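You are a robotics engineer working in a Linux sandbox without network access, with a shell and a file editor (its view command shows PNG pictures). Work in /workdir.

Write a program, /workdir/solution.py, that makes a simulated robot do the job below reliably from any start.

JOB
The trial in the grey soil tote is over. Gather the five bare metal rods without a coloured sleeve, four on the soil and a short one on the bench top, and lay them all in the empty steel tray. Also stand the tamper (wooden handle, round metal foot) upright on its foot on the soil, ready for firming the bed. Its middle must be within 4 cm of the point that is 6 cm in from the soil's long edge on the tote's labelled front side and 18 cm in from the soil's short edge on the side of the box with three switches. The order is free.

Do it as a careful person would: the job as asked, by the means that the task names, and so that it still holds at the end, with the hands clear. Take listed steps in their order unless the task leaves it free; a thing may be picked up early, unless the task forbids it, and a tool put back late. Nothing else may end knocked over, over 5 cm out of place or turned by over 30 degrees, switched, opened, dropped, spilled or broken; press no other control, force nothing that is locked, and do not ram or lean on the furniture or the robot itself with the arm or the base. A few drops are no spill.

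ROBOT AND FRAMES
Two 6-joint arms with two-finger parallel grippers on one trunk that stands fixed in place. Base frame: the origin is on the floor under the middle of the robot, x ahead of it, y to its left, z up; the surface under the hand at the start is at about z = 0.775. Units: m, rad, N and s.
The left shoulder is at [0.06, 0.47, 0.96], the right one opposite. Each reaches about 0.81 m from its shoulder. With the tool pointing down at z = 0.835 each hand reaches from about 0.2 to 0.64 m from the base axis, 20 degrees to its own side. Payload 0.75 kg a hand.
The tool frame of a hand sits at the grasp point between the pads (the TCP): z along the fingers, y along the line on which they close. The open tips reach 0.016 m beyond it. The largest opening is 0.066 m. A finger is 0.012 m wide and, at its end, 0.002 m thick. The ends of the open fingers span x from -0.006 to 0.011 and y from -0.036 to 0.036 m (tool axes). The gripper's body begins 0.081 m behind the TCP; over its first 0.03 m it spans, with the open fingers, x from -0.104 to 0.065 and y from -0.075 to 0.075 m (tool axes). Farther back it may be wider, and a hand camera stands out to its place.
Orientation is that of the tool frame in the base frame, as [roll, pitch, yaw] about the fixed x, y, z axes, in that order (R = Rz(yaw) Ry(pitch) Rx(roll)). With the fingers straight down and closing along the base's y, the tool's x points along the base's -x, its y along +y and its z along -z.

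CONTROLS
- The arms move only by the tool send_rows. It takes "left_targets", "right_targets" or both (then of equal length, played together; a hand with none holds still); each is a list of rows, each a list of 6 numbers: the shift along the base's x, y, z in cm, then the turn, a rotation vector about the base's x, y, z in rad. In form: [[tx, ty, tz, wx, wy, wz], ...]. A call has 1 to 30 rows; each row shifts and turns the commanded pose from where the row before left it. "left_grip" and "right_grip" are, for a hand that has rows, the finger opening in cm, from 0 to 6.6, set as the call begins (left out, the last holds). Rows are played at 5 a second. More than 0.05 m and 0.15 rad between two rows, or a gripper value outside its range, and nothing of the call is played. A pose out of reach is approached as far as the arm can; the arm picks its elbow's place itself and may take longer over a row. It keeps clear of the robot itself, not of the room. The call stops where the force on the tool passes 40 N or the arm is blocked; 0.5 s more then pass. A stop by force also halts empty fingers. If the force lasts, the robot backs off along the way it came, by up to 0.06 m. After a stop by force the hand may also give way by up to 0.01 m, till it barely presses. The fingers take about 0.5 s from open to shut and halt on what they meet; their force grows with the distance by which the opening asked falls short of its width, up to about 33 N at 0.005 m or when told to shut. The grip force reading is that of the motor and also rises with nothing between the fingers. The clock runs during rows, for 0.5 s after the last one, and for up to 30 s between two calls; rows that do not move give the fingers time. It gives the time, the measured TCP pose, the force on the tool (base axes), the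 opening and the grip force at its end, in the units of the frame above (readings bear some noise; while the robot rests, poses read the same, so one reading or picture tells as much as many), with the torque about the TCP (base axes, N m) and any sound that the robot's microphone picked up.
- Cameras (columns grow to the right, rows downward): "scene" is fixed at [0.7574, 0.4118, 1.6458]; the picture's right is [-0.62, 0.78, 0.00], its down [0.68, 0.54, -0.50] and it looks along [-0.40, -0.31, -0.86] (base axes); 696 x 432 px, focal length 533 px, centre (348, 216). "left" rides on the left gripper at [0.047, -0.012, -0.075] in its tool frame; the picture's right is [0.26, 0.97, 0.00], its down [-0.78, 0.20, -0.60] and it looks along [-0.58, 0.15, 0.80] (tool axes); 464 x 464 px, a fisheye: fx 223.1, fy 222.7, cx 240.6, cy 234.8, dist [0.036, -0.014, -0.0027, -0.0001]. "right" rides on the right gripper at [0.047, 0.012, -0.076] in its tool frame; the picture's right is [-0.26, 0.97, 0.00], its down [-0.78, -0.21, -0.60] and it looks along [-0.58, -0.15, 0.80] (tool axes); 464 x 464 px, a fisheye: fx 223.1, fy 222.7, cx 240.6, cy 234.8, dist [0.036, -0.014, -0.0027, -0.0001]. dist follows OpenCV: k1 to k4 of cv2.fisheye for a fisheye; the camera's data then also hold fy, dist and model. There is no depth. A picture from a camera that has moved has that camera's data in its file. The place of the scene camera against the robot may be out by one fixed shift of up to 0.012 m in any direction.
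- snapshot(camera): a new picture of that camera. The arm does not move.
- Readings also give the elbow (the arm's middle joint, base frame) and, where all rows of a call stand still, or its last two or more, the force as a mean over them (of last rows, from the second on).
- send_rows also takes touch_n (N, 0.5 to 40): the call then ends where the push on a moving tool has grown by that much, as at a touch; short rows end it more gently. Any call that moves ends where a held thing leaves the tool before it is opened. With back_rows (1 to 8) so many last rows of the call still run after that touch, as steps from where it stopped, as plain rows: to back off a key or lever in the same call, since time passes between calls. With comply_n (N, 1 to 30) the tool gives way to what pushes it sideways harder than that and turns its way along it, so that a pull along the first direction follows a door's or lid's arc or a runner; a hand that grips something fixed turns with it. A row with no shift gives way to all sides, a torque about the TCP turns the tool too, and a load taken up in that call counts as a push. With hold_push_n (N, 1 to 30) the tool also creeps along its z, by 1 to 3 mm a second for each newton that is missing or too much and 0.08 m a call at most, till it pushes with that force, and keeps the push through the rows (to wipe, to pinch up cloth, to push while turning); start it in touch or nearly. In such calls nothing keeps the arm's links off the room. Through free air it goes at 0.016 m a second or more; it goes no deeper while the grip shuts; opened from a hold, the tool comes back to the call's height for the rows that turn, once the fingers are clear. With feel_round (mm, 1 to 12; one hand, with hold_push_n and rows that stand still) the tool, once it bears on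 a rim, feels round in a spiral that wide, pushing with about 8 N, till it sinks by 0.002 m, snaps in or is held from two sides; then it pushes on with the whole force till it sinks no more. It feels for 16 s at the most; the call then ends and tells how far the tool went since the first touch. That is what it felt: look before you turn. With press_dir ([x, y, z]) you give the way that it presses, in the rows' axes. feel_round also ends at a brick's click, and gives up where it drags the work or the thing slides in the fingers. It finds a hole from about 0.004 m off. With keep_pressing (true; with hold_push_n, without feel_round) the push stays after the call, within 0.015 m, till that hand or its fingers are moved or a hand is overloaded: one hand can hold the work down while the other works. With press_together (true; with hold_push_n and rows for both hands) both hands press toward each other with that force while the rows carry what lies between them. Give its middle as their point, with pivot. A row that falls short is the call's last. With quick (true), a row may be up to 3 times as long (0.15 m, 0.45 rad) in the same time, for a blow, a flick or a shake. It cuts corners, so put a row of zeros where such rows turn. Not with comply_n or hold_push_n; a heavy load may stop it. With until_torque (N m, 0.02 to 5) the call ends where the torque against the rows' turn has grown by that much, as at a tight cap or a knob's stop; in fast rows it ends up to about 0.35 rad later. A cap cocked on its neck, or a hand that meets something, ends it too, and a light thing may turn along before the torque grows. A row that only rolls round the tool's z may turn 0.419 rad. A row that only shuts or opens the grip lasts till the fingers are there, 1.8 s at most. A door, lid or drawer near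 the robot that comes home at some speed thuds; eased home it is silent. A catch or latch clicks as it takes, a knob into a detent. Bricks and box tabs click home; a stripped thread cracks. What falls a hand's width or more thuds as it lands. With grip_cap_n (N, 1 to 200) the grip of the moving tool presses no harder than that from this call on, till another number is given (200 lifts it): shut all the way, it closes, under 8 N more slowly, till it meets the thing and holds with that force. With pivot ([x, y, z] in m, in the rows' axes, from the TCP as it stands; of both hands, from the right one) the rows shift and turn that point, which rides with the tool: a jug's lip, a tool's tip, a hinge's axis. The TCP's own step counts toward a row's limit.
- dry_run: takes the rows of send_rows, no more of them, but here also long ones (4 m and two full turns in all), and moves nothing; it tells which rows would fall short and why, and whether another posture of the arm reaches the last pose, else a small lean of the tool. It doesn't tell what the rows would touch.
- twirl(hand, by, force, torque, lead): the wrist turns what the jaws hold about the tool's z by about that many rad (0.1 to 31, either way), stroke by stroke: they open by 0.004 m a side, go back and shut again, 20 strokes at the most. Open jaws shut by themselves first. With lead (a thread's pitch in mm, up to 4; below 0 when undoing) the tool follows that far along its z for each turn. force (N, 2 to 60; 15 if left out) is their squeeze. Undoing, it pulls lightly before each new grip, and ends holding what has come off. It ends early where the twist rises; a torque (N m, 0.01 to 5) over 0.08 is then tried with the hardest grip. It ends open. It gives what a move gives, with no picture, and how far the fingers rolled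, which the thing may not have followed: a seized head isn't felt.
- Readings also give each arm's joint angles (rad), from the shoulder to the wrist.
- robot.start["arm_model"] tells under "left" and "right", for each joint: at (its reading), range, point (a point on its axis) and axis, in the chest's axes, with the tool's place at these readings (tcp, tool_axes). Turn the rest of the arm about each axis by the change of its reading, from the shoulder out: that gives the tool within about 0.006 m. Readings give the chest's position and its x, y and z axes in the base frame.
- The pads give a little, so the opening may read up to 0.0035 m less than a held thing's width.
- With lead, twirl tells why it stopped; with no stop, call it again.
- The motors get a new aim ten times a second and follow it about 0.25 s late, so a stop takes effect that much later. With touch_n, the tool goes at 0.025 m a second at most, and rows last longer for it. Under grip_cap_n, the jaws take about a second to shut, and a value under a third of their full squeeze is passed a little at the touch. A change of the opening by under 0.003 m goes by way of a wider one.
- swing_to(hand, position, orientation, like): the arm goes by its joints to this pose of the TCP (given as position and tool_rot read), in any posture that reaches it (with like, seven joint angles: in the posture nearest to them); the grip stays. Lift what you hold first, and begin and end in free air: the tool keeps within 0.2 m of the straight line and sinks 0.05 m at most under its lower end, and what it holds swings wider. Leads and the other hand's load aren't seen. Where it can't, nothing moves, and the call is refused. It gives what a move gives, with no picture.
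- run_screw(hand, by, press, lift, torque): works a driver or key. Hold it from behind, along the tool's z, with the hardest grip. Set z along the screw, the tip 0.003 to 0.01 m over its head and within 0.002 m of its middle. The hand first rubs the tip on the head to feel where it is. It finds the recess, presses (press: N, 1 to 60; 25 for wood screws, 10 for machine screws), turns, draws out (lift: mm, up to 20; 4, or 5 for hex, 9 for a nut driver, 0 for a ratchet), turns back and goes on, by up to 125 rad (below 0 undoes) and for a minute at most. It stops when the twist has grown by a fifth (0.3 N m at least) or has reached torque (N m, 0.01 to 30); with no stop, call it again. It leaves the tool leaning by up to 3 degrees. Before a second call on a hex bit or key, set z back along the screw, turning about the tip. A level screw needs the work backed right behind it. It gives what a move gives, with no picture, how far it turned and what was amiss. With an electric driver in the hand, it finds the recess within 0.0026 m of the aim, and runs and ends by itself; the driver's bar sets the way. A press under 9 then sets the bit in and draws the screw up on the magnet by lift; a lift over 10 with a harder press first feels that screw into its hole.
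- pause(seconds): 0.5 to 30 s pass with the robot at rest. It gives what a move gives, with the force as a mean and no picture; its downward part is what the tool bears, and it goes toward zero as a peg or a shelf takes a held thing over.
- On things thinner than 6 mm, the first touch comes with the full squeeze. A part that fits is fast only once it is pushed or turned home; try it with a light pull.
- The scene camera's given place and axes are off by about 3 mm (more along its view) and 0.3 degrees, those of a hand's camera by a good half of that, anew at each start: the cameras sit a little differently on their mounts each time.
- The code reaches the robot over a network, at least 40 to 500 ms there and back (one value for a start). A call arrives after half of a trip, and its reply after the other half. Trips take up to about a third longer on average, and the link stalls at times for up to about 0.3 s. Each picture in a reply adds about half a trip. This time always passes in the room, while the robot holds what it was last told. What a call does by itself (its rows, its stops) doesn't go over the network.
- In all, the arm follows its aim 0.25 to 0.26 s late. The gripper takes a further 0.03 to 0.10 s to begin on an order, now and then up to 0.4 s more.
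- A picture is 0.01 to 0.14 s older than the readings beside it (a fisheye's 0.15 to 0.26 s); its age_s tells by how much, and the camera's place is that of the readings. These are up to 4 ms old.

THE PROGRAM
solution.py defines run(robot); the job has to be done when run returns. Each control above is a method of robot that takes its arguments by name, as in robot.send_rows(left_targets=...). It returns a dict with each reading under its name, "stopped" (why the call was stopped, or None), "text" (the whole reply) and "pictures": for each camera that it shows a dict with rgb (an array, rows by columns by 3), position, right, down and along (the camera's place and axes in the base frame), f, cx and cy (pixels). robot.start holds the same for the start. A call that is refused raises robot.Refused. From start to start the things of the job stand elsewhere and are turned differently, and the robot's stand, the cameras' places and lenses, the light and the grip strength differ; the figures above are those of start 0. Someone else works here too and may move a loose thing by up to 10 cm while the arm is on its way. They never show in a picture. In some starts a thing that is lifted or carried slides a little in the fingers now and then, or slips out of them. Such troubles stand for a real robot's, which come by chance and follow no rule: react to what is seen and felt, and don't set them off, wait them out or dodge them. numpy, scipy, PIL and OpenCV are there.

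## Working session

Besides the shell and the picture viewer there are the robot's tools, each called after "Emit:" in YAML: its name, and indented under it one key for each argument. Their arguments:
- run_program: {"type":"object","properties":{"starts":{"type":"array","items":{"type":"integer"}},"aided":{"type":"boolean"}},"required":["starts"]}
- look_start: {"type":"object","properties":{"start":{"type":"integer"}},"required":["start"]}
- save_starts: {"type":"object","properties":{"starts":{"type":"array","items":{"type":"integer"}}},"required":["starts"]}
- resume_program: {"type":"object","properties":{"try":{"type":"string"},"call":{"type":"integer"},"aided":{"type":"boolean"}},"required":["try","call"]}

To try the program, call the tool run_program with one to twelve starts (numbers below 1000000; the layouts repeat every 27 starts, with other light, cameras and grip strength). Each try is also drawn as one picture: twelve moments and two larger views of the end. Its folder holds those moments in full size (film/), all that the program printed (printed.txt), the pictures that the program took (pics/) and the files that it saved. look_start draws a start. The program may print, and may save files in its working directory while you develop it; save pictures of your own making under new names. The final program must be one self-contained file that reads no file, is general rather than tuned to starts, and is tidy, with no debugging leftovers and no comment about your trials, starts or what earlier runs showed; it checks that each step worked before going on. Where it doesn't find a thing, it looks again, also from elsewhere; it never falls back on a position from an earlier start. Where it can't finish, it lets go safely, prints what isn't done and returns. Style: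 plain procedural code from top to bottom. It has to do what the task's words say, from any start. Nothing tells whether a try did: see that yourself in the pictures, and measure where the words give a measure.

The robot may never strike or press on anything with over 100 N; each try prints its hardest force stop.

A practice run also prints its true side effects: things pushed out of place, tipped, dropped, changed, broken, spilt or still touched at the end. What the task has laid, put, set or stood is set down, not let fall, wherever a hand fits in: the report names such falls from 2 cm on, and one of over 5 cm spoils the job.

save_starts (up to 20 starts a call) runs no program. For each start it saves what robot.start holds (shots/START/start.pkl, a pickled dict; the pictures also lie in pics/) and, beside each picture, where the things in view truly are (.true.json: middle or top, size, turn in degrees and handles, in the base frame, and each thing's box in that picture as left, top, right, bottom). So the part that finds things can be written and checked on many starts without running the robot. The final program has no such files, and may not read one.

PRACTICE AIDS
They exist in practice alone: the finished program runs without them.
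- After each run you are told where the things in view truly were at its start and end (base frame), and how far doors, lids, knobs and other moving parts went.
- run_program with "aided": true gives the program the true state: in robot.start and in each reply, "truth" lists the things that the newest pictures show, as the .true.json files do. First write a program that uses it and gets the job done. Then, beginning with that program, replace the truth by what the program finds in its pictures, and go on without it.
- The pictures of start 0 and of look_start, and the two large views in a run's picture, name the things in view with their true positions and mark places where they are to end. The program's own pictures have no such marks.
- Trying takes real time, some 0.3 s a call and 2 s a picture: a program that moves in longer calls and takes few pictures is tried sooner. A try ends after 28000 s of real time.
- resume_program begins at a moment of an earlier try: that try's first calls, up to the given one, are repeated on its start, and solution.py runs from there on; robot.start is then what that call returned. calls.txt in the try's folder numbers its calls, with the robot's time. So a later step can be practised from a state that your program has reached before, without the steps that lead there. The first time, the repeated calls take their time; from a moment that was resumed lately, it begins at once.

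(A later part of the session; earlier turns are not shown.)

```bash
cd /workdir && cat src/f_arm.py src/g_plan.py src/h_job.py src/x_dev.py
```

```text
# ---------------------------------------------------------------- the arms

def tool_axes(poses):
    return Rotation.from_euler('ZXY', poses[..., 3:] * [1, 1, -1]).as_matrix() * [-1, 1, -1]


def pose_of(arm, position, axes):
    yaw, roll, pitch = Rotation.from_matrix(axes * [-1, 1, -1]).as_euler('ZXY') * [1, 1, -1]
    return np.r_[position, within_turn(arm, position, yaw), roll, pitch]


def bearing(arm, points):
    offset = points[..., :2] - SHOULDER[arm['side']][:2]
    return np.arctan2(offset[..., 1], offset[..., 0])


def within_turn(arm, points, yaw):
    """The same yaw, counted the way that the wrist can turn to it."""
    return bearing(arm, points) + wrap(yaw - bearing(arm, points))


def posture(arm, poses):
    """For true poses: the distance from shoulder to wrist, and the wrist's three joint angles."""
    axes = tool_axes(poses) @ arm['twist'].T
    wrist = poses[..., :3] - arm['offset'] - HAND_LENGTH * axes[..., 2]
    to_wrist = wrist - SHOULDER[arm['side']]
    reach = np.linalg.norm(to_wrist, axis=-1)
    at_wrist = np.arccos(np.clip((reach ** 2 + FOREARM ** 2 - UPPER_ARM ** 2) / (2 * reach * FOREARM), -1, 1))
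    dip = at_wrist - np.arcsin(to_wrist[..., 2] / reach)
    forearm = Rotation.from_euler('yz', np.stack([dip, bearing(arm, wrist)], -1)).as_matrix()
    hand = np.swapaxes(forearm, -1, -2) @ axes
    return (reach, np.arctan2(hand[..., 1, 2], -hand[..., 2, 2]), np.arccos(np.clip(hand[..., 0, 2], -1, 1)),
            np.arctan2(hand[..., 0, 1], -hand[..., 0, 0]))


def strain(arm, poses):
    """How awkward poses are for the arm: 0 when easy, over 1 when not to be relied on."""
    reach, swivel, bend, spin = posture(arm, poses)
    limits = [(reach - EASY_REACH) / (FULL_REACH - EASY_REACH), (0.3 - reach) / 0.06, (np.abs(swivel) - 1.6) / 0.6,
              (0.55 - bend) / 0.25, (bend - 1.95) / 0.15, (np.abs(spin) - 2.6) / 0.3]
    return np.clip(np.maximum.reduce(limits), 0, None)


def take_readings(arm, reply):
    side = arm['side']
    arm['read_position'] = np.array(reply[side + '_position'], float)
    arm['read_axes'] = Rotation.from_euler('xyz', reply[side + '_tool_rot']).as_matrix()
    arm['pose'] = pose_of(arm, arm['read_position'] + arm['offset'], arm['read_axes'] @ arm['twist'])
    arm['gap'], arm['push'] = reply[side + '_finger_gap'], np.array(reply[side + '_contact_force'], float)
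    arm['reply'] = reply


def rows_between(start, goal, pace):
    """Rows from one pose to another, easing in and out."""
    turn = np.abs(goal[3:] - start[3:]).sum()
    count = int(np.ceil(max(np.linalg.norm(goal[:3] - start[:3]) / pace, turn / 0.085, 1e-3)))
    share = np.linspace(0, 1, count + 1)
    poses = start + (0.7 * share + 0.15 * (1 - np.cos(np.pi * share)))[:, None] * (goal - start)
    axes = tool_axes(poses)
    turns = Rotation.from_matrix(axes[1:] @ np.swapaxes(axes[:-1], 1, 2)).as_rotvec()
    return np.c_[100 * np.diff(poses[:, :3], axis=0), turns].tolist()


def play(robot, arm, rows, grip=None, **options):
    """Send rows.  Tells whether they all ran."""
    if grip is not None:
        options[arm['side'] + '_grip'] = 100 * float(np.clip(grip, 0, WIDE_OPEN))
    for first in range(0, len(rows), 30):
        reply = robot.send_rows(**{arm['side'] + '_targets': rows[first:first + 30]}, **options)
        take_readings(arm, reply)
        dev_move(arm, reply, rows, options)  # DEV
        if reply['stopped']:
            return False
    return True


def glide(robot, arm, goals, pace=0.03, **options):
    """Move from where the hand is through these poses.  Tells whether it ran to the end."""
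    rows, start = [], arm['pose']
    for goal in goals:
        rows += rows_between(start, goal, pace)
        start = goal
    return play(robot, arm, rows + [[0.0] * 6], **options)


def settle(robot, arm, goal, level=0.002, height=0.006):
    """Move to a pose and make up for what the soft joints leave undone."""
    for _ in range(5):
        miss = goal - arm['pose']
        if np.linalg.norm(miss[:2]) < level and abs(miss[2]) < height and np.abs(miss[3:]).max() < 0.03:
            return True
        if not glide(robot, arm, [goal], pace=0.02):
            return False
    return np.linalg.norm((goal - arm['pose'])[:2]) < 3 * level and abs(goal[2] - arm['pose'][2]) < 2.5 * height


def set_fingers(robot, arm, gap):
    return play(robot, arm, [[0.0] * 6] * 2, grip=gap)


def hand_picture(robot, arm, world, doubt=0.025):
    """Look through the hand's camera and learn from the picture where the hand truly is."""
    side = arm['side']
    picture = prepared(robot.snapshot(camera=side)['pictures'][side], arm['cast'])
    eye = (picture['position'] - arm['read_position']) @ arm['read_axes']
    hand_axes = arm['read_axes'] @ arm['twist']
    picture.update(position=arm['read_position'] + arm['offset'] + hand_axes @ eye, hand_axes=hand_axes,
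                   axes=picture['axes'] @ arm['read_axes'] @ hand_axes.T, eye_in_hand=eye, gap=arm['gap'])
    found = register(picture, world['scene'], world['tote'], doubt if arm['located'] else 0.06)
    if found is None:
        return dict(picture, located=False)
    arm.update(offset=found['position'] - found['hand_axes'] @ eye - arm['read_position'],
               twist=arm['read_axes'].T @ found['hand_axes'], located=True)
    take_readings(arm, arm['reply'])
    dev_look(arm, found, world)  # DEV
    return dict(found, located=True)


# ---------------------------------------------------------------- choosing poses

def finger_points(gap):
    share = np.linspace(0, 1, 11)[:, None]
    corners = [np.c_[x + dx * share, side * (gap / 2 + thick * (0.003 + 0.035 * share)), 0.016 - 0.08 * share]
               for x, dx in ((-0.003, -0.016), (0.011, 0.013)) for side in (-1, 1) for thick in (0, 1)]
    return np.vstack(corners)


def body_points():
    face = np.stack(np.meshgrid(np.linspace(-0.104, 0.065, 13), np.linspace(-0.075, 0.075, 11)), -1).reshape(-1, 2)
    border = outline((0.085, 0.075, 0.01), (6, 6))[0] - [0.02, 0]
    wrist = outline((0.045, 0.045, 0.045), (0, 0))[0]
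    return np.vstack([np.c_[ring, np.full(len(ring), z)] for ring, z in
                      ((face, -0.081), (border, -0.111), (wrist, -0.15), (wrist, -0.2), (wrist, -0.24))])


def placed(poses, points):
    return poses[:, None, :3] + points @ np.swapaxes(tool_axes(poses), 1, 2)


def beside_or_over(level, height):
    """Distance from a column, given the level distance from its side and the height over its top."""
    return np.hypot(np.maximum(level, 0), np.maximum(height, 0)) + np.minimum(np.maximum(level, height), 0)


def room_at(points, world, tamper=True):
    """Least distance of each set of points from the tote's walls, the tray's rim and the tamper."""
    z = points[..., 2]
    wall = np.maximum(outside(points, world['tote'], TOTE_RIM), -outside(points, world['tote'], TOTE_MOUTH))
    rim = np.abs(outside(points, world['tray'], TRAY_RIM) + 0.003) - 0.003
    room = np.minimum(beside_or_over(wall, z - RIM), beside_or_over(rim, z - TRAY_TOP))
    if tamper and world['tamper'] is not None:
        for centre, radius in tamper_balls(world['tamper'])[::2]:
            level = np.linalg.norm(points[..., :2] - centre[:2], axis=-1)
            room = np.minimum(room, beside_or_over(level - radius, z - centre[2] - radius - 0.008))
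    return room.min(-1)


def ground_under(points, world):
    in_tote = outside(points, world['tote'], TOTE_MOUTH) < 0
    return np.where(in_tote, SOIL, np.where(outside(points, world['tray'], TRAY_RIM) < 0, TRAY_FLOOR, BENCH))


def crowding(poses, world, gap, tamper=True):
    """How tight the room is for the hand at these poses: 0 when free, over 1 when it would touch something."""
    body = placed(poses, body_points())
    over_ground = (body[..., 2] - ground_under(body, world)).min(-1) - 0.012
    body_room = np.minimum(room_at(body, world), over_ground)
    finger_room = room_at(placed(poses, finger_points(gap)), world, tamper)
    return np.clip(np.maximum(1 - body_room / 0.02, 1 - finger_room / 0.008), 0, None)


def grid(*axes):
    return [values.ravel() for values in np.meshgrid(*axes, indexing='ij')]


def poses_at_rod(arm, spots, ground, yaw, roll, pitch):
    """Poses with the pads round a rod's axis at these spots and the lowest fingertip on the ground."""
    poses = np.c_[spots, np.zeros(len(spots)), within_turn(arm, spots, yaw), roll, pitch]
    poses[:, :2] -= (tool_axes(poses) @ PAD)[:, :2]
    poses[:, 2] = ground - placed(poses, finger_points(2 * SHAFT))[..., 2].min(-1)
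    return poses


def raised(arm, pose, z, may_pitch=0.12):
    """The pose above this one at height z, leaning as much more as the arm needs to get there."""
    roll, pitch = grid(np.linspace(-0.45, 0.45, 19), np.linspace(-may_pitch, may_pitch, 7))
    poses = np.r_[pose[:2], z, pose[3:]] + np.c_[np.zeros((len(roll), 4)), roll, pitch]
    return poses[np.argmin(strain(arm, poses) ** 2 + 0.5 * roll ** 2 + 5 * pitch ** 2 + 1e-3 * np.abs(roll))]


def cheapest(poses, costs, extra_costs, shortlist=400):
    """The best of the candidates; the dearer extra costs are worked out for the promising ones only."""
    best, best_cost, order = None, np.inf, np.argsort(costs)
    for first in range(0, len(order), shortlist):
        chosen = order[first:first + shortlist]
        if costs[chosen[0]] >= best_cost:
            break
        totals = costs[chosen] + extra_costs(poses[chosen])
        if totals.min() < best_cost:
            best, best_cost = chosen[np.argmin(totals)], totals.min()
    return best, best_cost


def penalty(level):
    """Cost of a strain or a crowding: slight while well under 1, forbidding beyond."""
    return level ** 2 + 10 * (level > 1)


def plan_rod_grasp(arm, world, rod):
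    """The pose in which to grip a rod, near its middle and clear of its head, and the cost of that pose."""
    flip, shift, roll, pitch = grid([0, 1], np.linspace(-0.012, 0.036, 9), np.linspace(-0.36, 0.36, 7),
                                    np.linspace(-0.3, 0.95, 26))
    spots = rod['place'][:2] + shift[:, None] * heading(rod['place'][2])
    poses = poses_at_rod(arm, spots, rod['ground'], rod['place'][2] + np.pi * flip, roll, pitch)
    over_head = np.where(flip, -pitch, pitch)
    clear_of_head = 0.06 - rod['length'] / 2 + 0.016 * np.tan(np.clip(over_head, 0, None))
    higher = poses + [0, 0, 0.06, 0, 0, 0]
    costs = (penalty(np.maximum(strain(arm, poses), strain(arm, higher))) + 0.6 * pitch ** 2 + 5 * roll ** 2
             + (shift / 0.03) ** 2 + (np.maximum(clear_of_head - shift, 0) / 0.008) ** 2
             + 0.05 * (poses[:, 3] - bearing(arm, spots)) ** 2)
    best, cost = cheapest(poses, costs, lambda some: penalty(crowding(some, world, 0.03)))
    return poses[best], cost


def way_strain(arm, start, goals):
    """The greatest strain on the straight ways from one pose to each of the goals."""
    return np.max([strain(arm, start + share * (goals - start)) for share in (0.5, 0.75, 1.0)], axis=0)


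def plan_lay(arm, world, held):
    """The pose in which to lay the held rod into the tray, beside the others, and the cost of that pose."""
    tray = world['tray']
    quarter, along, aside, roll, ease = grid(range(4), np.linspace(-0.11, 0.11, 45), np.linspace(-0.06, 0.06, 9),
                                             np.linspace(-0.36, 0.36, 5), [0, 0.07, 0.14])
    middles, yaw = to_world(np.c_[along, aside], tray), tray[2] + quarter * np.pi / 2
    axis = middles[:, None] + np.linspace(-0.5, 0.5, 7)[:, None] * held['length'] * heading(yaw)[:, None]
    margin = -outside(axis, tray, TRAY_BASE).max(-1)
    spacing = np.min([rod_distance(axis, rod).min(-1) for rod in world['laid']] + [np.full(len(yaw), 1.0)], axis=0)
    poses = poses_at_rod(arm, middles + held['shift'] * heading(yaw), TRAY_FLOOR, yaw, roll,
                         held['pitch'] - np.sign(held['pitch']) * ease)
    high = poses.copy()
    high[:, 2] = OVER_RIM
    costs = (penalty(np.clip((0.024 - margin) / 0.018, 0, None)) + penalty(np.clip((0.05 - spacing) / 0.026, 0, None)) * 3
             + penalty(np.maximum(strain(arm, poses), strain(arm, high))) + 2 * roll ** 2 + 12 * ease ** 2
             + 1.5 * (quarter % 2 == 0) + 4 * (0.11 + world['fill'] * along) + (aside / 0.03) ** 2 * (quarter % 2)
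             + 0.03 * (poses[:, 3] - bearing(arm, middles)) ** 2)
    best, cost = cheapest(poses, costs, lambda some: penalty(crowding(some, world, 0.028)))
    return poses[best], cost


def run(robot):
    np.set_printoptions(suppress=True, linewidth=250)
    arms = {}
    for side in ('left', 'right'):
        arms[side] = dict(side=side, offset=np.zeros(3), twist=np.eye(3), located=False, cast=colour_cast(robot.start['pictures'][side]))
        take_readings(arms[side], robot.start)
    for side in ('right', 'left'):
        glide(robot, arms[side], [PARKED[side]], pace=0.04)
    raw = robot.snapshot(camera='scene')['pictures']['scene']
    cast = colour_cast(raw)
    scene = prepared(raw, cast)
    tote = find_tote(scene)[0]
    front = to_world(np.array([-0.4, 0]), tote)
    world = dict(scene=scene, tote=tote, edge=find_bench_edge(scene, tote), tray=find_tray(scene, tote)[0], laid=[])
    world['tamper'] = find_standing_tamper(scene, BENCH, front, (0.17, 0.5))[0]
    world['fill'] = 1 if heading(world['tray'][2]) @ [0.5, -1] > 0 else -1
    rods = find_rods(scene, world, SOIL, tote[:2], (0.21, 0.3), 0.0015)[:4]
    rods.sort(key=lambda r: -r['place'][1])
    rods += find_rods(scene, world, BENCH, front, (0.21, 0.42), 0.0015)[:1]
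    arm = arms['left']
    for rod in rods:
        print('ROD', rod)
        grasp, cost = plan_rod_grasp(arm, world, rod)
        over = raised(arm, grasp - np.r_[0.02 * heading(grasp[3]), 0, 0, 0, 0], OVER_RIM)
        glide(robot, arm, [raised(arm, over, 1.0), over], grip=0.028)
        hand_picture(robot, arm, world)
        grasp, cost = plan_rod_grasp(arm, world, rod)
        print('grasp', np.round(grasp, 3), cost, strain(arm, grasp), crowding(grasp[None], world, 0.03))
        if cost > 10: continue
        settle(robot, arm, grasp + [0, 0, 0.04, 0, 0, 0])
        pic = hand_picture(robot, arm, world, 0.012)
        seen = find_rods(pic, world, rod['ground'], rod['place'][:2], (0.11, 0.11), 0.001)
        seen = [r for r in seen if rod_distance(r['place'], rod) < 0.012]
        print('seen', seen)
        if not seen: glide(robot, arm, [over]); continue
        side = to_local(grasp + np.r_[tool_axes(grasp) @ PAD, 0, 0, 0], seen[0]['place'])[1]
        grasp[:2] -= side * across(seen[0]['place'][2])
        grasp[3] += wrap(seen[0]['place'][2] - grasp[3], np.pi)
        print('side', side, np.round(grasp, 4))
        settle(robot, arm, grasp + [0, 0, 0.03, 0, 0, 0], 0.0012)
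        for h in (0.02, 0.01):
            glide(robot, arm, [grasp + [0, 0, h, 0, 0, 0]])
        play(robot, arm, [[0.0] * 6] * 8, hold_push_n=3, press_dir=[0, 0, -1])
        print(arm['reply']['text'].split('chest axes')[1])
        robot.snapshot(camera='left')
        set_fingers(robot, arm, 0)
        held = dict(length=rod['length'], pitch=arm['pose'][5], shift=(arm['pose'][:2] + (tool_axes(arm['pose']) @ PAD)[:2] - rod['place'][:2]) @ heading(grasp[3]))
        print(held)
        up = arm['pose'] + np.r_[0.006 * heading(grasp[3]), 0.055, 0, 0, 0]
        glide(robot, arm, [up, raised(arm, up, OVER_RIM)], pace=0.015)
        settle(robot, arm, raised(arm, up, OVER_RIM), 0.01, 0.012)
        robot.snapshot(camera='left'); dev_truth(robot, 'metal')
        lay, cost = plan_lay(arm, world, held)
        print('lay', np.round(lay, 3), cost, strain(arm, lay), crowding(lay[None], world, 0.03))
        glide(robot, arm, [raised(arm, lay, OVER_RIM)], pace=0.025)
        hand_picture(robot, arm, world)
        settle(robot, arm, lay + [0, 0, 0.05, 0, 0, 0], 0.004, 0.01)
        hand_picture(robot, arm, world, 0.012)
        settle(robot, arm, lay + [0, 0, 0.02, 0, 0, 0], 0.003, 0.006)
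        play(robot, arm, [[0.0] * 6] * 10, hold_push_n=3, press_dir=[0, 0, -1])
        set_fingers(robot, arm, arm['gap'] + 0.012)
        glide(robot, arm, [arm['pose'] + [0, 0, 0.05, 0, 0, 0], raised(arm, lay, OVER_RIM)], pace=0.02)
        c = lay[:2] + (tool_axes(lay) @ PAD)[:2] - held['shift'] * heading(lay[3])
        world['laid'].append(dict(place=np.r_[c, lay[3]], length=rod['length']))
        print('laid at', c, np.degrees(lay[3]))
        glide(robot, arm, [np.r_[world['tray'][:2] + [0.04, 0], 0.99, 0, 0, -0.1]], grip=0.066)
        hand_picture(robot, arm, world); dev_truth(robot, 'metal')
    glide(robot, arm, [PARKED['left']], pace=0.04)
    robot.snapshot(camera='scene')


def dev_move(arm, reply, rows, options):  # DEV
    p = arm['pose']  # DEV
    print('  %5.1f %s n%d' % (reply['time'], arm['side'][0], len(rows)), np.round(p[:3] * 1000, 1), np.round(np.degrees(p[3:]), 1), 'L%.3f' % posture(arm, p)[0], 'F', np.round(arm['push']).astype(int), 'g%.1f' % (arm['gap'] * 1000), reply[arm['side'] + '_gripper_force'], {k: v for k, v in options.items() if 'grip' not in k} or '', reply['stopped'] or '', [l for l in reply['text'].split('\n') if not l.startswith(('left', 'right', 'time', 'chest', 'stop'))] or '')  # DEV
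def dev_look(arm, picture, world):  # DEV
    print('      off', np.round(arm['offset'] * 1000, 1), 'twist', np.round(np.degrees(Rotation.from_matrix(arm['twist']).as_rotvec()), 1), 'world', np.round(np.degrees(arm['read_axes'] @ Rotation.from_matrix(arm['twist']).as_rotvec()), 1))  # DEV
def dev_truth(robot, word):  # DEV
    for t in robot.snapshot(camera='scene').get('truth', []) if 'truth' in robot.start else []:  # DEV
        if 'centre' in t and word in t['name']: print('      TRUE', t['name'], t['centre'], t['yaw'], t['tilt'])  # DEV
```

Emit:
run_program:
  starts: [2]
  aided: true

```text
start 2: the program ran to its end; ended at 252 s after 154 calls; force stops 0; side effects: none; picture: runs/006_start2/film.png
truly, at the start (base frame, m): top metal rod middle [0.672, 0.306, 0.856], turned -87.0 degrees; steel tray top [0.444, 0.221, 0.778], turned 106.0 degrees; thick metal rod middle [0.675, 0.251, 0.857], turned -92.0 degrees; long metal rod middle [0.68, 0.19, 0.858], turned -86.0 degrees; bottom metal rod middle [0.676, 0.158, 0.857], turned -91.0 degrees; short metal rod middle [0.444, -0.017, 0.785], turned -90.0 degrees; soil tamper middle [0.328, -0.012, 0.842], turned -102.0 degrees; near soil patch top [0.655, 0.26, 0.848], turned -90.0 degrees; steel tray middle [0.444, 0.221, 0.787], turned 106.0 degrees
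truly, at the end (base frame, m): top metal rod middle [0.411, 0.33, 0.789], turned -74.0 degrees; steel tray top [0.444, 0.221, 0.778], turned 106.0 degrees; thick metal rod middle [0.431, 0.276, 0.791], turned -73.0 degrees; long metal rod middle [0.681, 0.189, 0.857], turned -86.0 degrees; bottom metal rod middle [0.676, 0.157, 0.858], turned -91.0 degrees; short metal rod middle [0.475, 0.142, 0.789], turned -73.0 degrees; soil tamper middle [0.328, -0.012, 0.842], turned -102.0 degrees; near soil patch top [0.655, 0.26, 0.848], turned -90.0 degrees
truly, parts that move: high spot switch turns from -18 (shut) to 18 (open) degrees: 18 at the start, 18 to 18 on the way, 18 at the end; light bar switch turns from -18 (shut) to 18 (open) degrees: 18 at the start, 18 to 18 on the way, 18 at the end
.7945 -0.0043 -0.12    0.25  ]
  217.6 l n2 [432.3  -7.1 824.9] [-0.4 -7.  14.6] L0.574 F [ 4 -6  4] g27.8 0.0   
  218.6 l n2 [432.3  -6.4 817.9] [-0.4 -7.1 14.3] L0.573 F [ 2 -5  6] g27.8 0.0   
  219.5 l n2 [431.7  -6.1 804.5] [-0.5 -7.1 14.2] L0.571 F [ 2 -2  5] g27.8 0.2   
  221.7 l n8 [432.1  -6.7 796. ] [-0.1 -7.1 14.5] L0.571 F [-10  14   6] g28.1 0.7 {'hold_push_n': 3, 'press_dir': [0, 0, -1]}  
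: [[1.0, 0.0, 0.0002], [0.0, 1.0, 0.0], [-0.0002, 0.0, 1.0]]
  222.9 l n2 [432.1  -6.4 795.4] [-0.1 -7.  14.4] L0.571 F [-3  5  6] g14.4 22.1   
{'length': np.float64(0.1120000000000001), 'pitch': np.float64(0.25202547804816056), 'shift': np.float64(0.005985924839044361)}
  226.1 l n13 [437.   -6.8 931.2] [  0.4 -16.3  15. ] L0.570 F [ 10 -15  -3] g14.4 23.2   
  227.3 l n3 [438.8  -6.3 959.3] [  0.1 -18.3  16.4] L0.570 F [ 5 -9 -5] g14.4 23.2   
      TRUE top metal rod [0.411, 0.33, 0.789] -74.0 88
      TRUE thick metal rod [0.431, 0.276, 0.791] -73.0 88
      TRUE long metal rod [0.681, 0.189, 0.857] -86.0 90
      TRUE bottom metal rod [0.676, 0.157, 0.858] -91.0 90
      TRUE short metal rod [0.451, -0.02, 0.949] -90.0 92
lay [0.463 0.148 0.796 0.291 0.    0.252] 0.8510051353824748 0.0 [0.1491953]
  230.4 l n9 [463.9 144.9 972.8] [15.6 -0.9 15.3] L0.542 F [ 16 -16   1] g14.4 22.8   
  233.8 l n8 [462.8 150.4 869.5] [16.8 -1.5 15.3] L0.507 F [0 0 4] g14.4 22.5   
  235.0 l n3 [462.7 151.2 842.2] [16.8  0.6 14.4] L0.509 F [-13  12   1] g14.4 23.3   
  236.8 l n3 [465.4 146.7 822.1] [17.  -0.2 14.4] L0.509 F [ 3 -2  6] g14.4 23.3   
  239.3 l n10 [466.4 145.7 798.9] [16.9 -0.5 14.7] L0.507 F [ 2 -2  8] g14.4 23.1 {'hold_push_n': 3, 'press_dir': [0, 0, -1]}  
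  241.3 l n2 [466.2 145.7 798.9] [16.9 -0.5 14.7] L0.507 F [ 3 -5  0] g26.5 0.1   
  243.9 l n10 [460.7 149.7 934.9] [16.8  2.3 13.3] L0.537 F [ 0  1 -8] g26.5 0.1   
laid at [0.45468062 0.14552857] 16.661402223254612
  246.3 l n9 [ 472.   229.5 1003.8] [ 0.7 -1.9 -5.4] L0.558 F [-14   7  -8] g65.5 0.0   
      reg 127 135 [-1.   1.4  3.5] [-1.1  0.2 -0.3]
      off [-13.4  14.3   3.1] twist [ 0.6  1.7 -1.1] world [-0.5  1.7  1.1]
      TRUE top metal rod [0.411, 0.33, 0.789] -74.0 88
      TRUE thick metal rod [0.431, 0.276, 0.791] -73.0 88
      TRUE long metal rod [0.681, 0.189, 0.857] -86.0 90
      TRUE bottom metal rod [0.676, 0.157, 0.858] -91.0 90
      TRUE short metal rod [0.475, 0.142, 0.789] -73.0 90
  251.8 l n12 [ 271.3  580.  1088.7] [ 0.1 -1.6 -0.2] L0.405 F [ 7  2 -2] g65.5 0.1
```

```bash
cd /workdir && cat runs/006_start2/printed.txt | cut -c1-260; ls runs/006_start2/pics | head -80
```

```text
    3.4 r n14 [ 266.5 -549.9 1086.3] [-0.   1.5  0.1] L0.395 F [ -9   6 -11] g66.1 0.1   
    5.8 l n9 [ 269.4  581.3 1082.1] [ 0.  -0.7  0. ] L0.401 F [2 0 4] g65.8 0.0   
ROD {'place': array([0.66049975, 0.3176087 , 0.04213008]), 'length': np.float64(0.13000000000000012), 'width': np.float64(0.013349112124958335), 'ends_seen': [np.False_, np.True_], 'ground': 0.848, 'strength': np.float32(0.9854728)}
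   17.8 l n19 [641.2 320.  961.9] [ 2.7  0.2 23. ] L0.558 F [3 0 6] g28.0 0.2   
      reg 41 54 [-12.5  15.1   2.6] [-0.8  1.4  1. ]
      off [-14.1  15.7   0.6] twist [ 0.3  1.5 -1.2] world [-0.8  1.4  1. ]
grasp [0.662 0.318 0.867 0.042 0.    0.45 ] 0.2760974129094822 0.0 [0.18178552]
   21.9 l n5 [657.7 317.4 900.1] [ 2.3  0.4 25.3] L0.563 F [-21   7   0] g28.0 0.1   
   22.8 l n2 [663.5 315.8 906.4] [ 2.4  0.2 26.1] L0.567 F [-23   8  -1] g28.0 0.2   
   23.8 l n2 [663.4 316.  906.4] [ 2.4 -0.2 25.9] L0.567 F [0 0 1] g28.0 0.0   
   24.8 l n2 [662.5 317.1 904.5] [ 2.5 -0.1 25.6] L0.567 F [10 -4  3] g28.0 0.1   
      reg 20 30 [ 0.4  0.4 -1.4] [-0.   0.   0.1]
      off [-13.7  16.2  -0.8] twist [ 0.3  1.5 -1.3] world [-0.9  1.5  1.1]
seen [{'place': array([0.64544345, 0.31798639, 0.0751492 ]), 'length': np.float64(0.10400000000000009), 'width': np.float64(0.012875024895513449), 'ends_seen': [np.False_, np.False_], 'ground': 0.848, 'strength': np.float32(0.9616552)}]
side -0.0015070323474227836 [0.6618 0.3192 0.8672 0.0751 0.     0.45  ]
   27.7 l n2 [661.5 321.4 896.4] [ 4.2  0.1 25.4] L0.564 F [ 6 -1  2] g28.0 0.1   
   28.7 l n2 [660.5 320.  896.3] [ 4.2  0.1 25.3] L0.564 F [-18   7  -3] g28.0 0.0   
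   29.7 l n2 [661.7 319.7 896.5] [ 4.3  0.1 25.6] L0.565 F [-8  4  0] g28.0 0.1   
   30.6 l n2 [664.  318.4 893.7] [ 4.4 -0.3 26.7] L0.563 F [ 8 -2  4] g28.0 0.0   
   31.6 l n2 [662.5 319.1 881. ] [ 4.7  0.  26. ] L0.562 F [-4  2  3] g28.0 0.0   
   33.7 l n8 [663.3 318.4 862.4] [ 4.5 -0.1 26.2] L0.559 F [ 5 -2 10] g28.0 0.1 {'hold_push_n': 3, 'press_dir': [0, 0, -1]}  
: [[1.0, 0.0, 0.0003], [0.0, 1.0, 0.0], [-0.0003, 0.0, 1.0]]
   35.0 l n2 [663.8 317.9 862.9] [ 4.6 -0.2 26.4] L0.559 F [ 6 -2 11] g15.0 23.1   
{'length': np.float64(0.13000000000000012), 'pitch': np.float64(0.4608051903505339), 'shift': np.float64(0.0019378909882142047)}
   37.2 l n8 [667.2 318.3 926.9] [ 4.8 -7.6 26. ] L0.567 F [30 -9  0] g15.0 23.2   
   38.3 l n3 [671.2 317.1 958.6] [ 4.4 -8.6 28.4] L0.571 F [ 0 -1 -9] g15.0 22.5   
      TRUE top metal rod [0.681, 0.302, 0.952] -85.0 89
      TRUE thick metal rod [0.675, 0.251, 0.857] -92.0 89
      TRUE long metal rod [0.68, 0.19, 0.858] -86.0 90
      TRUE bottom metal rod [0.676, 0.158, 0.857] -91.0 90
      TRUE short metal rod [0.444, -0.017, 0.785] -90.0 90
lay [0.401 0.337 0.799 0.291 0.18  0.461] 0.07810707588749666 0.0 [0.]
   42.1 l n12 [405.7 337.8 988.7] [16.2 10.4 28.7] L0.396 F [12 -8 -1] g15.0 22.8   
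      reg 35 38 [-1.2  0.3  1.2] [ 0.5 -0.1  0.7]
      off [-15.4  17.6   0.8] twist [-0.4  1.4 -1.7] world [-0.8  0.9  2. ]
   47.0 l n9 [397.2 336.1 861.3] [16.8  9.3 27.5] L0.345 F [ 1 -2  5] g15.0 23.2   
   48.0 l n2 [397.7 339.6 846.4] [17.  10.5 25.9] L0.347 F [-10   7   3] g15.0 23.0   
   49.0 l n2 [402.7 336.1 849.2] [16.8 10.4 26.7] L0.351 F [-6  5  2] g15.0 23.1   
      reg 34 34 [-0.4  1.   0.1] [ 0.1 -0.2  0.3]
      off [-15.9  19.1   1.2] twist [-0.6  1.3 -2. ] world [-0.6  0.8  2.3]
   51.3 l n3 [402.4 334.7 821.9] [16.5 10.  26.5] L0.348 F [ 2 -1  5] g15.0 23.0   
   53.8 l n10 [402.5 334.8 807. ] [16.7 10.  26.5] L0.347 F [ 2 -2  5] g15.0 23.3 {'hold_push_n': 3, 'press_dir': [0, 0, -1]}  
   55.4 l n2 [402.5 334.8 806.9] [16.7 10.  26.5] L0.347 F [-1  0  1] g26.8 0.1   
   58.0 l n10 [398.2 338.5 946.9] [16.2 11.7 25.4] L0.382 F [ 0  1 -7] g26.8 0.0   
laid at [0.39733758 0.33713175] 16.66140222325462
   61.4 l n14 [470.9 228.9 999.1] [ 1.1 -0.8 -5.1] L0.561 F [-15   8  -5] g65.7 0.1   
      reg 119 125 [ 3.  -1.4  2.7] [-1.2  0.4 -0.8]
      off [-13.2  15.4   3.4] twist [ 0.5  1.7 -1.1] world [-0.4  1.7  1.1]
      TRUE top metal rod [0.411, 0.33, 0.789] -74.0 88
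      TRUE thick metal rod [0.675, 0.251, 0.857] -92.0 89
      TRUE long metal rod [0.68, 0.19, 0.858] -86.0 90
      TRUE bottom metal rod [0.676, 0.158, 0.857] -91.0 90
      TRUE short metal rod [0.444, -0.017, 0.785] -90.0 90
ROD {'place': array([0.66145055, 0.26554203, 6.22299309]), 'length': np.float64(0.1280000000000001), 'width': np.float64(0.011037077736121174), 'ends_seen': [np.False_, np.True_], 'ground': 0.848, 'strength': np.float32(0.8677685)}
   67.6 l n13 [649.5 270.  963. ] [-3.7 -3.1 28.7] L0.568 F [-3  2  3] g27.3 0.0   
      reg 74 87 [ 1.1  1.5 -4. ] [-0.4  0.   0.3]
      off [-12.1  17.1  -0.7] twist [ 0.7  1.7 -1.6] world [-1.2  1.8  0.9]
grasp [ 0.668  0.265  0.867 -0.06   0.     0.5  ] 0.5819214661705611 0.0 [0.48678555]
   71.6 l n4 [665.3 264.6 903. ] [-3.4  0.  27.9] L0.575 F [-22  10  -2] g27.3 0.1   
   72.6 l n2 [668.8 263.2 906.8] [-3.3 -0.1 28.7] L0.577 F [-25  10  -2] g27.3 0.2   
      reg 44 52 [-0.4  0.6 -1.2] [-0.1  0.2  0.1]
      off [-12.7  17.7  -2.2] twist [ 0.7  1.9 -1.7] world [-1.3  2.   1.1]
seen [{'place': array([ 0.65345003,  0.26513572, -0.04005845]), 'length': np.float64(0.1080000000000001), 'width': np.float64(0.012867388428413973), 'ends_seen': [np.False_, np.False_], 'ground': 0.848, 'strength': np.float32(0.86528176)}]
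side 0.0006055952091890537 [ 0.6684  0.2645  0.8673 -0.0401  0.      0.5   ]
   75.9 l n2 [670.  264.9 900.8] [-2.7 -0.  28.9] L0.577 F [-12   6   0] g27.3 0.1   
   76.8 l n2 [668.6 265.4 895. ] [-2.1  0.3 28.9] L0.575 F [-15   6   0] g27.3 0.0   
   77.8 l n2 [668.9 264.5 889.8] [-2.3  0.2 28.6] L0.575 F [-6  3  4] g27.3 0.2   
   78.8 l n2 [669.7 263.2 879.2] [-2.4 -0.1 28.7] L0.574 F [ 4 -2  5] g27.3 0.0   
   80.9 l n8 [671.1 262.5 866. ] [-2.5 -0.4 29.3] L0.571 F [12 -5 11] g27.3 0.1 {'hold_push_n': 3, 'press_dir': [0, 0, -1]}  
: [[1.0, 0.0, 0.0002], [0.0, 1.0, 0.0001], [-0.0002, -0.0001, 1.0]]
   82.2 l n2 [671.2 262.6 866.2] [-2.3 -0.5 29.5] L0.571 F [-8  4  7] g17.2 23.0   
{'length': np.float64(0.1280000000000001), 'pitch': np.float64(0.515290565463196), 'shift': np.float64(0.008919119649518229)}
   84.6 l n9 [674.9 260.8 924.8] [ -1.8 -10.8  30.7] L0.572 F [ 26 -10  -1] g17.2 23.1   
   85.7 l n3 [678.7 261.3 956.4] [ -2.1 -11.9  33.6] L0.573 F [ 1  0 -9] g17.2 23.0   
      TRUE top metal rod [0.411, 0.33, 0.789] -74.0 88
      TRUE thick metal rod [0.684, 0.245, 0.947] -91.0 93
      TRUE long metal rod [0.68, 0.19, 0.858] -86.0 90
      TRUE bottom metal rod [0.676, 0.158, 0.857] -91.0 90
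      TRUE short metal rod [0.444, -0.017, 0.785] -90.0 90
lay [0.421 0.292 0.797 0.291 0.    0.515] 0.21758435775306906 0.0 [0.]
   89.5 l n12 [423.  294.5 990.5] [15.8 -0.  32.1] L0.403 F [12 -8 -2] g17.2 22.6   
      reg 36 40 [-1.   0.7  1.5] [ 1.1 -0.1  0.7]
      off [-14.1  20.    0.2] twist [-0.5  1.5 -1.8] world [-0.9  1.2  1.8]
   94.4 l n9 [416.6 292.  860.4] [16.9 -0.9 30.4] L0.357 F [ 1 -3  6] g17.2 23.3   
   95.4 l n2 [419.3 293.2 844.3] [16.6  0.5 29.4] L0.360 F [-9  6  4] g17.2 23.2   
      reg 16 16 [-0.4 -0.8  0.6] [ 0.2 -0.2  0.1]
      off [-14.5  19.5   1.1] twist [-0.7  1.3 -1.8] world [-0.7  1.1  1.9]
   97.6 l n3 [423.4 290.7 820.9] [16.9 -0.1 29.6] L0.360 F [-1 -1  5] g17.2 22.7   
  100.2 l n10 [423.9 291.  803.5] [16.8 -0.1 29.7] L0.359 F [ 1 -2  5] g17.2 23.4 {'hold_push_n': 3, 'press_dir': [0, 0, -1]}  
  101.8 l n2 [423.6 291.3 802.7] [17.  -0.1 29.6] L0.359 F [ 0  3 -1] g29.0 0.1   
  104.3 l n10 [419.9 293.3 946.1] [16.8  1.2 28.6] L0.393 F [ 0  0 -9] g29.0 0.0   
laid at [0.41167334 0.28923095] 16.661402223254626
  107.3 l n12 [ 470.3  230.  1001.7] [ 1.1 -1.2 -5.1] L0.560 F [-19  11  -7] g66.0 0.1   
      reg 112 130 [ 1.1 -2.2  2.9] [-1.3  0.3 -0.6]
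      off [-13.7  15.    3.5] twist [ 0.6  1.6 -1.1] world [-0.5  1.6  1.1]
      TRUE top metal rod [0.411, 0.33, 0.789] -74.0 88
      TRUE thick metal rod [0.431, 0.276, 0.79] -73.0 88
      TRUE long metal rod [0.68, 0.19, 0.858] -86.0 90
      TRUE bottom metal rod [0.676, 0.158, 0.857] -91.0 90
      TRUE short metal rod [0.444, -0.017, 0.785] -90.0 90
ROD {'place': array([0.66861584, 0.20106749, 0.07519014]), 'length': np.float64(0.14400000000000013), 'width': np.float64(0.01533619320424186), 'ends_seen': [np.False_, np.True_], 'ground': 0.848, 'strength': np.float32(0.99634326)}
  114.2 l n16 [648.9 203.  964. ] [ 4.1 -9.5 37. ] L0.568 F [ 4 -2  6] g28.3 0.0   
      reg 78 99 [ 0.6  2.2 -5.3] [-0.2 -0.   0.6]
      off [-13.2  18.1  -1.7] twist [ 0.4  1.5 -1.7] world [-1.4  1.5  0.8]
grasp [ 0.668  0.202  0.869  0.075 -0.12   0.65 ] 1.2914340548610608 0.06723296438109913 [0.88066987]
  118.5 l n4 [666.1 201.7 905. ] [ 4.1 -6.6 36.8] L0.577 F [-14   9   2] g28.3 0.0   
  119.4 l n2 [668.5 200.6 907.1] [ 3.9 -7.  37.4] L0.577 F [-9  4  2] g28.3 0.1   
      reg 26 33 [-0.1  0.7 -1.1] [ 0.1 -0.  -0. ]
      off [-13.3  18.9  -2.7] twist [ 0.3  1.4 -1.6] world [-1.3  1.5  0.9]
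seen [{'place': array([0.66969276, 0.20372817, 0.06098307]), 'length': np.float64(0.13200000000000012), 'width': np.float64(0.016290031900197968), 'ends_seen': [np.False_, np.False_], 'ground': 0.848, 'strength': np.float32(0.99375176)}]
side -0.0025901015559418885 [ 0.6681  0.2047  0.8686  0.061  -0.12    0.65  ]
  122.7 l n2 [667.6 203.5 897.7] [ 3.9 -6.7 37.1] L0.575 F [ 8 -6  5] g28.3 0.0   
  123.7 l n2 [668.4 204.3 897.4] [ 3.5 -6.8 37.1] L0.575 F [ 6 -5  3] g28.3 0.1   
  124.6 l n2 [668.4 204.8 891.7] [ 3.3 -6.9 37.2] L0.573 F [ 8 -5  4] g28.3 0.0   
  125.6 l n2 [669.  207.7 882.1] [ 4.  -6.9 38. ] L0.570 F [ 4 -2  5] g28.3 0.1   
  127.8 l n8 [669.8 206.7 878.5] [ 3.7 -7.  38.4] L0.569 F [-8  4  5] g28.3 0.1 {'hold_push_n': 3, 'press_dir': [0, 0, -1]}  
: [[1.0, 0.0, 0.0002], [0.0, 1.0, 0.0], [-0.0002, 0.0, 1.0]]
  129.0 l n2 [669.8 206.6 878.7] [ 3.7 -7.  38.4] L0.569 F [1 1 7] g13.0 22.9   
{'length': np.float64(0.14400000000000013), 'pitch': np.float64(0.6703647356731292), 'shift': np.float64(0.001967922834679075)}
  130.2 l n8 [670.7 206.4 891.7] [ 3.9 -6.9 37.8] L0.574 F [10 -7  4] g0.1 18.5  stopped in row 4 (left hand): the held thing left the tool; the commanded pose is now the measured one 
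  131.8 l n5 [674.2 206.1 939.1] [  4.2 -14.3  39. ] L0.572 F [12 -7 -4] g0.1 18.0   
  132.9 l n3 [677.5 206.2 959.5] [  3.7 -15.8  40.6] L0.574 F [ 0 -1 -7] g0.1 18.4   
      TRUE top metal rod [0.411, 0.33, 0.789] -74.0 88
      TRUE thick metal rod [0.431, 0.276, 0.79] -73.0 88
      TRUE long metal rod [0.681, 0.189, 0.857] -86.0 90
      TRUE bottom metal rod [0.676, 0.157, 0.858] -91.0 90
      TRUE short metal rod [0.444, -0.017, 0.785] -90.0 90
lay [0.427 0.242 0.797 0.291 0.    0.67 ] 0.421635593006641 0.0 [0.]
  136.7 l n12 [429.7 241.4 987.8] [15.5 -0.2 40.4] L0.421 F [ 11 -11  -2] g0.1 17.6   
      reg 19 19 [-0.9  1.6  1.7] [ 0.7 -0.   0.5]
      off [-14.5  21.5  -0.6] twist [-0.6  1.2 -1.6] world [-0.9  1.   1.6]
  141.7 l n9 [426.  241.5 863. ] [16.8 -1.3 39.7] L0.384 F [ 2 -3  6] g0.1 18.5   
  142.6 l n2 [424.8 245.8 844.1] [17.   0.4 37.9] L0.384 F [-9  8  5] g0.1 18.3   
  143.6 l n2 [428.2 242.6 846.4] [16.7 -0.  38.4] L0.387 F [-7 10  4] g0.1 17.8   
  145.2 l n3 [429.2 239.4 821.2] [16.9 -0.4 38.6] L0.387 F [ 1 -2  4] g0.1 17.8   
  147.7 l n10 [429.  238.8 800.7] [16.7 -0.5 38.8] L0.387 F [ 0 -1  5] g0.1 18.0 {'hold_push_n': 3, 'press_dir': [0, 0, -1]}  
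  149.7 l n2 [428.7 239.3 800.6] [16.9 -0.4 38.6] L0.387 F [-1  2  1] g12.0 0.0   
  152.3 l n10 [423.5 243.2 942. ] [15.9  2.2 37.2] L0.411 F [ 2  0 -9] g12.0 0.0   
laid at [0.4260091  0.24133016] 16.66140222325463
  155.7 l n14 [ 472.2  228.6 1004.3] [ 1.8 -1.1 -4.8] L0.564 F [-19  11  -7] g66.0 0.1   
      reg 115 129 [ 2.1 -4.2  4.4] [-1.2  0.4 -0.4]
      off [-12.9  15.3   3.3] twist [ 0.6  1.7 -1.1] world [-0.6  1.7  1.1]
      TRUE top metal rod [0.411, 0.33, 0.789] -74.0 88
      TRUE thick metal rod [0.431, 0.276, 0.79] -73.0 88
      TRUE long metal rod [0.681, 0.189, 0.857] -86.0 90
      TRUE bottom metal rod [0.676, 0.157, 0.858] -91.0 90
      TRUE short metal rod [0.444, -0.017, 0.785] -90.0 90
ROD {'place': array([ 0.66499904,  0.16888342, -0.01932815]), 'length': np.float64(0.13400000000000012), 'width': np.float64(0.013499341536490394), 'ends_seen': [np.False_, np.True_], 'ground': 0.848, 'strength': np.float32(0.9730214)}
  162.5 l n15 [649.  171.1 962.6] [-1.5 -0.2 45.7] L0.568 F [ 3 -2  6] g27.8 0.1   
      reg 69 95 [ 0.4  3.1 -5.6] [-0.2 -0.1  0.7]
      off [-12.6  19.4  -2.2] twist [ 0.3  1.6 -1.7] world [-1.4  1.6  1. ]
grasp [ 0.669  0.169  0.867 -0.019  0.     0.8  ] 1.7809344691401017 0.1275839430187687 [0.99755741]
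  166.5 l n4 [668.1 166.4 902.2] [-1.2  0.3 45.2] L0.579 F [ 3 -4  4] g27.8 0.1   
  167.4 l n2 [670.8 169.2 901. ] [-1.3  0.5 45.8] L0.579 F [ 11 -10   3] g27.8 0.0   
  168.4 l n2 [668.4 170.1 896.1] [-1.3  0.6 45. ] L0.577 F [ 18 -14  -1] g27.8 0.1   
  169.4 l n2 [668.8 170.2 898.5] [-0.9  0.1 45.1] L0.578 F [-4  4 -7] g27.8 0.1   
  170.3 l n2 [671.2 168.6 907.3] [-0.8 -0.2 45.9] L0.580 F [-4  4 -5] g27.8 0.0   
      reg 20 27 [-0.8  0.3 -0.9] [0.1 0.1 0. ]
      off [-13.4  19.7  -3.2] twist [ 0.2  1.6 -1.7] world [-1.3  1.7  1. ]
seen [{'place': array([ 0.67699786,  0.17175714, -0.04768703]), 'length': np.float64(0.13200000000000012), 'width': np.float64(0.014398637783874442), 'ends_seen': [np.False_, np.True_], 'ground': 0.848, 'strength': np.float32(0.9737682)}]
side -0.003272298049884422 [ 0.6696  0.1721  0.867  -0.0477  0.      0.8   ]
  173.4 l n2 [669.6 169.7 894.5] [-2.7 -0.  45.6] L0.575 F [ 24 -18  -3] g27.8 0.0   
  174.4 l n2 [669.4 172.4 896.4] [-2.9  0.  45.8] L0.573 F [ 25 -18  -3] g27.8 0.0   
  175.4 l n2 [668.7 173.5 892.3] [-2.9 -0.1 46.2] L0.570 F [ 23 -16  -2] g27.8 0.1   
  176.3 l n2 [671.  172.8 893.8] [-2.5 -0.6 47.2] L0.570 F [-4  3  1] g27.8 0.1   
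  178.5 l n8 [672.4 171.8 894.9] [-2.7 -0.8 48.1] L0.569 F [ 4 -4  7] g27.8 0.0 {'hold_push_n': 3, 'press_dir': [0, 0, -1]}  
: [[1.0, 0.0, 0.0003], [0.0, 1.0, 0.0], [-0.0003, 0.0, 1.0]]
  179.7 l n2 [672.2 171.9 894.6] [-2.6 -1.1 48. ] L0.569 F [-5  5  4] g0.2 18.8   
{'length': np.float64(0.13400000000000012), 'pitch': np.float64(0.8371588489030555), 'shift': np.float64(0.008884696951539425)}
  181.9 l n8 [677.2 169.9 930.4] [-2.3 -8.2 47.8] L0.573 F [ 25 -16  -1] g0.2 17.8   
  183.1 l n3 [679.4 170.5 956.5] [-2.6 -9.9 49.7] L0.573 F [ 1 -2 -7] g0.2 18.0   
      TRUE top metal rod [0.411, 0.33, 0.789] -74.0 88
      TRUE thick metal rod [0.431, 0.276, 0.79] -73.0 88
      TRUE long metal rod [0.681, 0.189, 0.857] -86.0 90
      TRUE bottom metal rod [0.676, 0.157, 0.858] -91.0 90
      TRUE short metal rod [0.444, -0.017, 0.785] -90.0 90
lay [0.448 0.196 0.797 0.291 0.    0.697] 0.8737806315349106 0.0 [0.11495769]
  186.6 l n11 [449.9 195.7 985.6] [16.3  0.4 42.4] L0.463 F [ 11 -10  -3] g0.2 18.2   
  190.1 l n8 [446.7 196.1 865.9] [16.9 -1.7 40.8] L0.429 F [ 0 -3  5] g0.2 18.4   
  191.0 l n2 [445.3 198.9 844.8] [16.7  0.7 39.7] L0.431 F [-8 10  4] g0.2 18.1   
  192.0 l n2 [447.  196.9 846.3] [16.7  0.2 39.9] L0.432 F [-8  9  4] g0.2 18.0   
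  193.6 l n3 [449.2 193.2 820.8] [16.4 -0.8 40.1] L0.432 F [ 1 -2  4] g0.2 18.8   
  196.1 l n10 [449.1 194.1 796.7] [16.5 -0.6 40.2] L0.431 F [-1 -2  5] g0.2 18.1 {'hold_push_n': 3, 'press_dir': [0, 0, -1]}  
  197.5 l n2 [449.3 194.3 796.8] [16.6 -0.7 40.2] L0.431 F [1 2 0] g12.1 0.0   
  200.1 l n10 [447.1 196.  941.3] [16.5  1.8 38.9] L0.456 F [ 1  1 -8] g12.1 0.1   
laid at [0.44034486 0.19342937] 16.661402223254612
  203.4 l n14 [ 470.1  231.2 1006.3] [ 1.6 -1.  -5.1] L0.563 F [-18   9  -7] g66.1 0.1   
      reg 115 131 [-0.2 -3.7  6.6] [-0.5 -0.1 -0.6]
      off [-13.4  14.9   3.4] twist [ 0.7  1.6 -1.1] world [-0.6  1.6  1.1]
      TRUE top metal rod [0.411, 0.33, 0.789] -74.0 88
      TRUE thick metal rod [0.431, 0.276, 0.791] -73.0 88
      TRUE long metal rod [0.681, 0.189, 0.857] -86.0 90
      TRUE bottom metal rod [0.676, 0.157, 0.858] -91.0 90
      TRUE short metal rod [0.444, -0.017, 0.785] -90.0 90
ROD {'place': array([ 0.42300122, -0.00801636,  0.00218201]), 'length': np.float64(0.1120000000000001), 'width': np.float64(0.012346176002935786), 'ends_seen': [np.True_, np.True_], 'ground': 0.775, 'strength': np.float32(0.9375804)}
  209.2 l n12 [419.7  -6.2 961.2] [  0.1 -12.6  19.8] L0.572 F [-14  22  -5] g27.8 0.1   
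      reg 114 122 [ 1.6 -2.5 -2.8] [1.  0.1 0.8]
      off [-12.   14.3   0.5] twist [-0.5  1.5 -1.5] world [-0.   1.8  1.2]
grasp [ 0.432 -0.007  0.794  0.002 -0.12   0.25 ] 0.32861881330216003 0.05893140951443041 [0.]
  214.2 l n8 [428.   -6.3 834. ] [ 0.4 -6.7 14.4] L0.572 F [-12  16   2] g27.8 0.1   
  215.1 l n2 [432.7  -8.8 834. ] [-0.1 -6.8 14.4] L0.576 F [-16  22   0] g27.8 0.0   
      reg 58 68 [-0.3  0.3 -0.6] [-0. -0.  0.]
      off [-12.2  14.7  -0.1] twist [-0.5  1.5 -1.5] world [0.1 1.7 1.4]
seen [{'place': array([ 0.41700111, -0.00754237, -0.00426197]), 'length': np.float64(0.08600000000000008), 'width': np.float64(0.012970428181197693), 'ends_seen': [np.True_, np.False_], 'ground': 0.775, 'strength': np.float32(0.87676054)}]
side -0.00040974715549815387 [ 0.4321 -0.0066  0.7945 -0.0043 -0.12    0.25  ]
  217.6 l n2 [432.3  -7.1 824.9] [-0.4 -7.  14.6] L0.574 F [ 4 -6  4] g27.8 0.0   
  218.6 l n2 [432.3  -6.4 817.9] [-0.4 -7.1 14.3] L0.573 F [ 2 -5  6] g27.8 0.0   
  219.5 l n2 [431.7  -6.1 804.5] [-0.5 -7.1 14.2] L0.571 F [ 2 -2  5] g27.8 0.2   
  221.7 l n8 [432.1  -6.7 796. ] [-0.1 -7.1 14.5] L0.571 F [-10  14   6] g28.1 0.7 {'hold_push_n': 3, 'press_dir': [0, 0, -1]}  
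: [[1.0, 0.0, 0.0002], [0.0, 1.0, 0.0], [-0.0002, 0.0, 1.0]]
  222.9 l n2 [432.1  -6.4 795.4] [-0.1 -7.  14.4] L0.571 F [-3  5  6] g14.4 22.1   
{'length': np.float64(0.1120000000000001), 'pitch': np.float64(0.25202547804816056), 'shift': np.float64(0.005985924839044361)}
  226.1 l n13 [437.   -6.8 931.2] [  0.4 -16.3  15. ] L0.570 F [ 10 -15  -3] g14.4 23.2   
  227.3 l n3 [438.8  -6.3 959.3] [  0.1 -18.3  16.4] L0.570 F [ 5 -9 -5] g14.4 23.2   
      TRUE top metal rod [0.411, 0.33, 0.789] -74.0 88
      TRUE thick metal rod [0.431, 0.276, 0.791] -73.0 88
      TRUE long metal rod [0.681, 0.189, 0.857] -86.0 90
      TRUE bottom metal rod [0.676, 0.157, 0.858] -91.0 90
      TRUE short metal rod [0.451, -0.02, 0.949] -90.0 92
lay [0.463 0.148 0.796 0.291 0.    0.252] 0.8510051353824748 0.0 [0.1491953]
  230.4 l n9 [463.9 144.9 972.8] [15.6 -0.9 15.3] L0.542 F [ 16 -16   1] g14.4 22.8   
  233.8 l n8 [462.8 150.4 869.5] [16.8 -1.5 15.3] L0.507 F [0 0 4] g14.4 22.5   
  235.0 l n3 [462.7 151.2 842.2] [16.8  0.6 14.4] L0.509 F [-13  12   1] g14.4 23.3   
  236.8 l n3 [465.4 146.7 822.1] [17.  -0.2 14.4] L0.509 F [ 3 -2  6] g14.4 23.3   
  239.3 l n10 [466.4 145.7 798.9] [16.9 -0.5 14.7] L0.507 F [ 2 -2  8] g14.4 23.1 {'hold_push_n': 3, 'press_dir': [0, 0, -1]}  
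  241.3 l n2 [466.2 145.7 798.9] [16.9 -0.5 14.7] L0.507 F [ 3 -5  0] g26.5 0.1   
  243.9 l n10 [460.7 149.7 934.9] [16.8  2.3 13.3] L0.537 F [ 0  1 -8] g26.5 0.1   
laid at [0.45468062 0.14552857] 16.661402223254612
  246.3 l n9 [ 472.   229.5 1003.8] [ 0.7 -1.9 -5.4] L0.558 F [-14   7  -8] g65.5 0.0   
      reg 127 135 [-1.   1.4  3.5] [-1.1  0.2 -0.3]
      off [-13.4  14.3   3.1] twist [ 0.6  1.7 -1.1] world [-0.5  1.7  1.1]
      TRUE top metal rod [0.411, 0.33, 0.789] -74.0 88
      TRUE thick metal rod [0.431, 0.276, 0.791] -73.0 88
      TRUE long metal rod [0.681, 0.189, 0.857] -86.0 90
      TRUE bottom metal rod [0.676, 0.157, 0.858] -91.0 90
      TRUE short metal rod [0.475, 0.142, 0.789] -73.0 90
  251.8 l n12 [ 271.3  580.  1088.7] [ 0.1 -1.6 -0.2] L0.405 F [ 7  2 -2] g65.5 0.1   
000_left.json
000_left.png
000_right.json
000_right.png
000_scene.json
000_scene.png
004_scene.json
004_scene.png
007_left.json
007_left.png
013_left.json
013_left.png
022_left.json
022_left.png
026_left.json
026_left.png
027_scene.json
027_scene.png
029_left.json
029_left.png
034_left.json
034_left.png
042_left.json
042_left.png
043_scene.json
043_scene.png
045_left.json
045_left.png
049_left.json
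049_left.png
056_left.json
056_left.png
061_left.json
061_left.png
062_scene.json
062_scene.png
064_left.json
064_left.png
068_left.json
068_left.png
076_left.json
076_left.png
077_scene.json
077_scene.png
079_left.json
079_left.png
083_left.json
083_left.png
090_left.json
090_left.png
096_left.json
096_left.png
097_scene.json
097_scene.png
099_left.json
099_left.png
104_left.json
104_left.png
111_left.json
111_left.png
112_scene.json
112_scene.png
114_left.json
114_left.png
121_left.json
121_left.png
128_left.json
128_left.png
132_left.json
132_left.png
133_scene.json
133_scene.png
135_left.json
135_left.png
139_left.json
139_left.png
146_left.json
146_left.png
147_scene.json
147_scene.png
```

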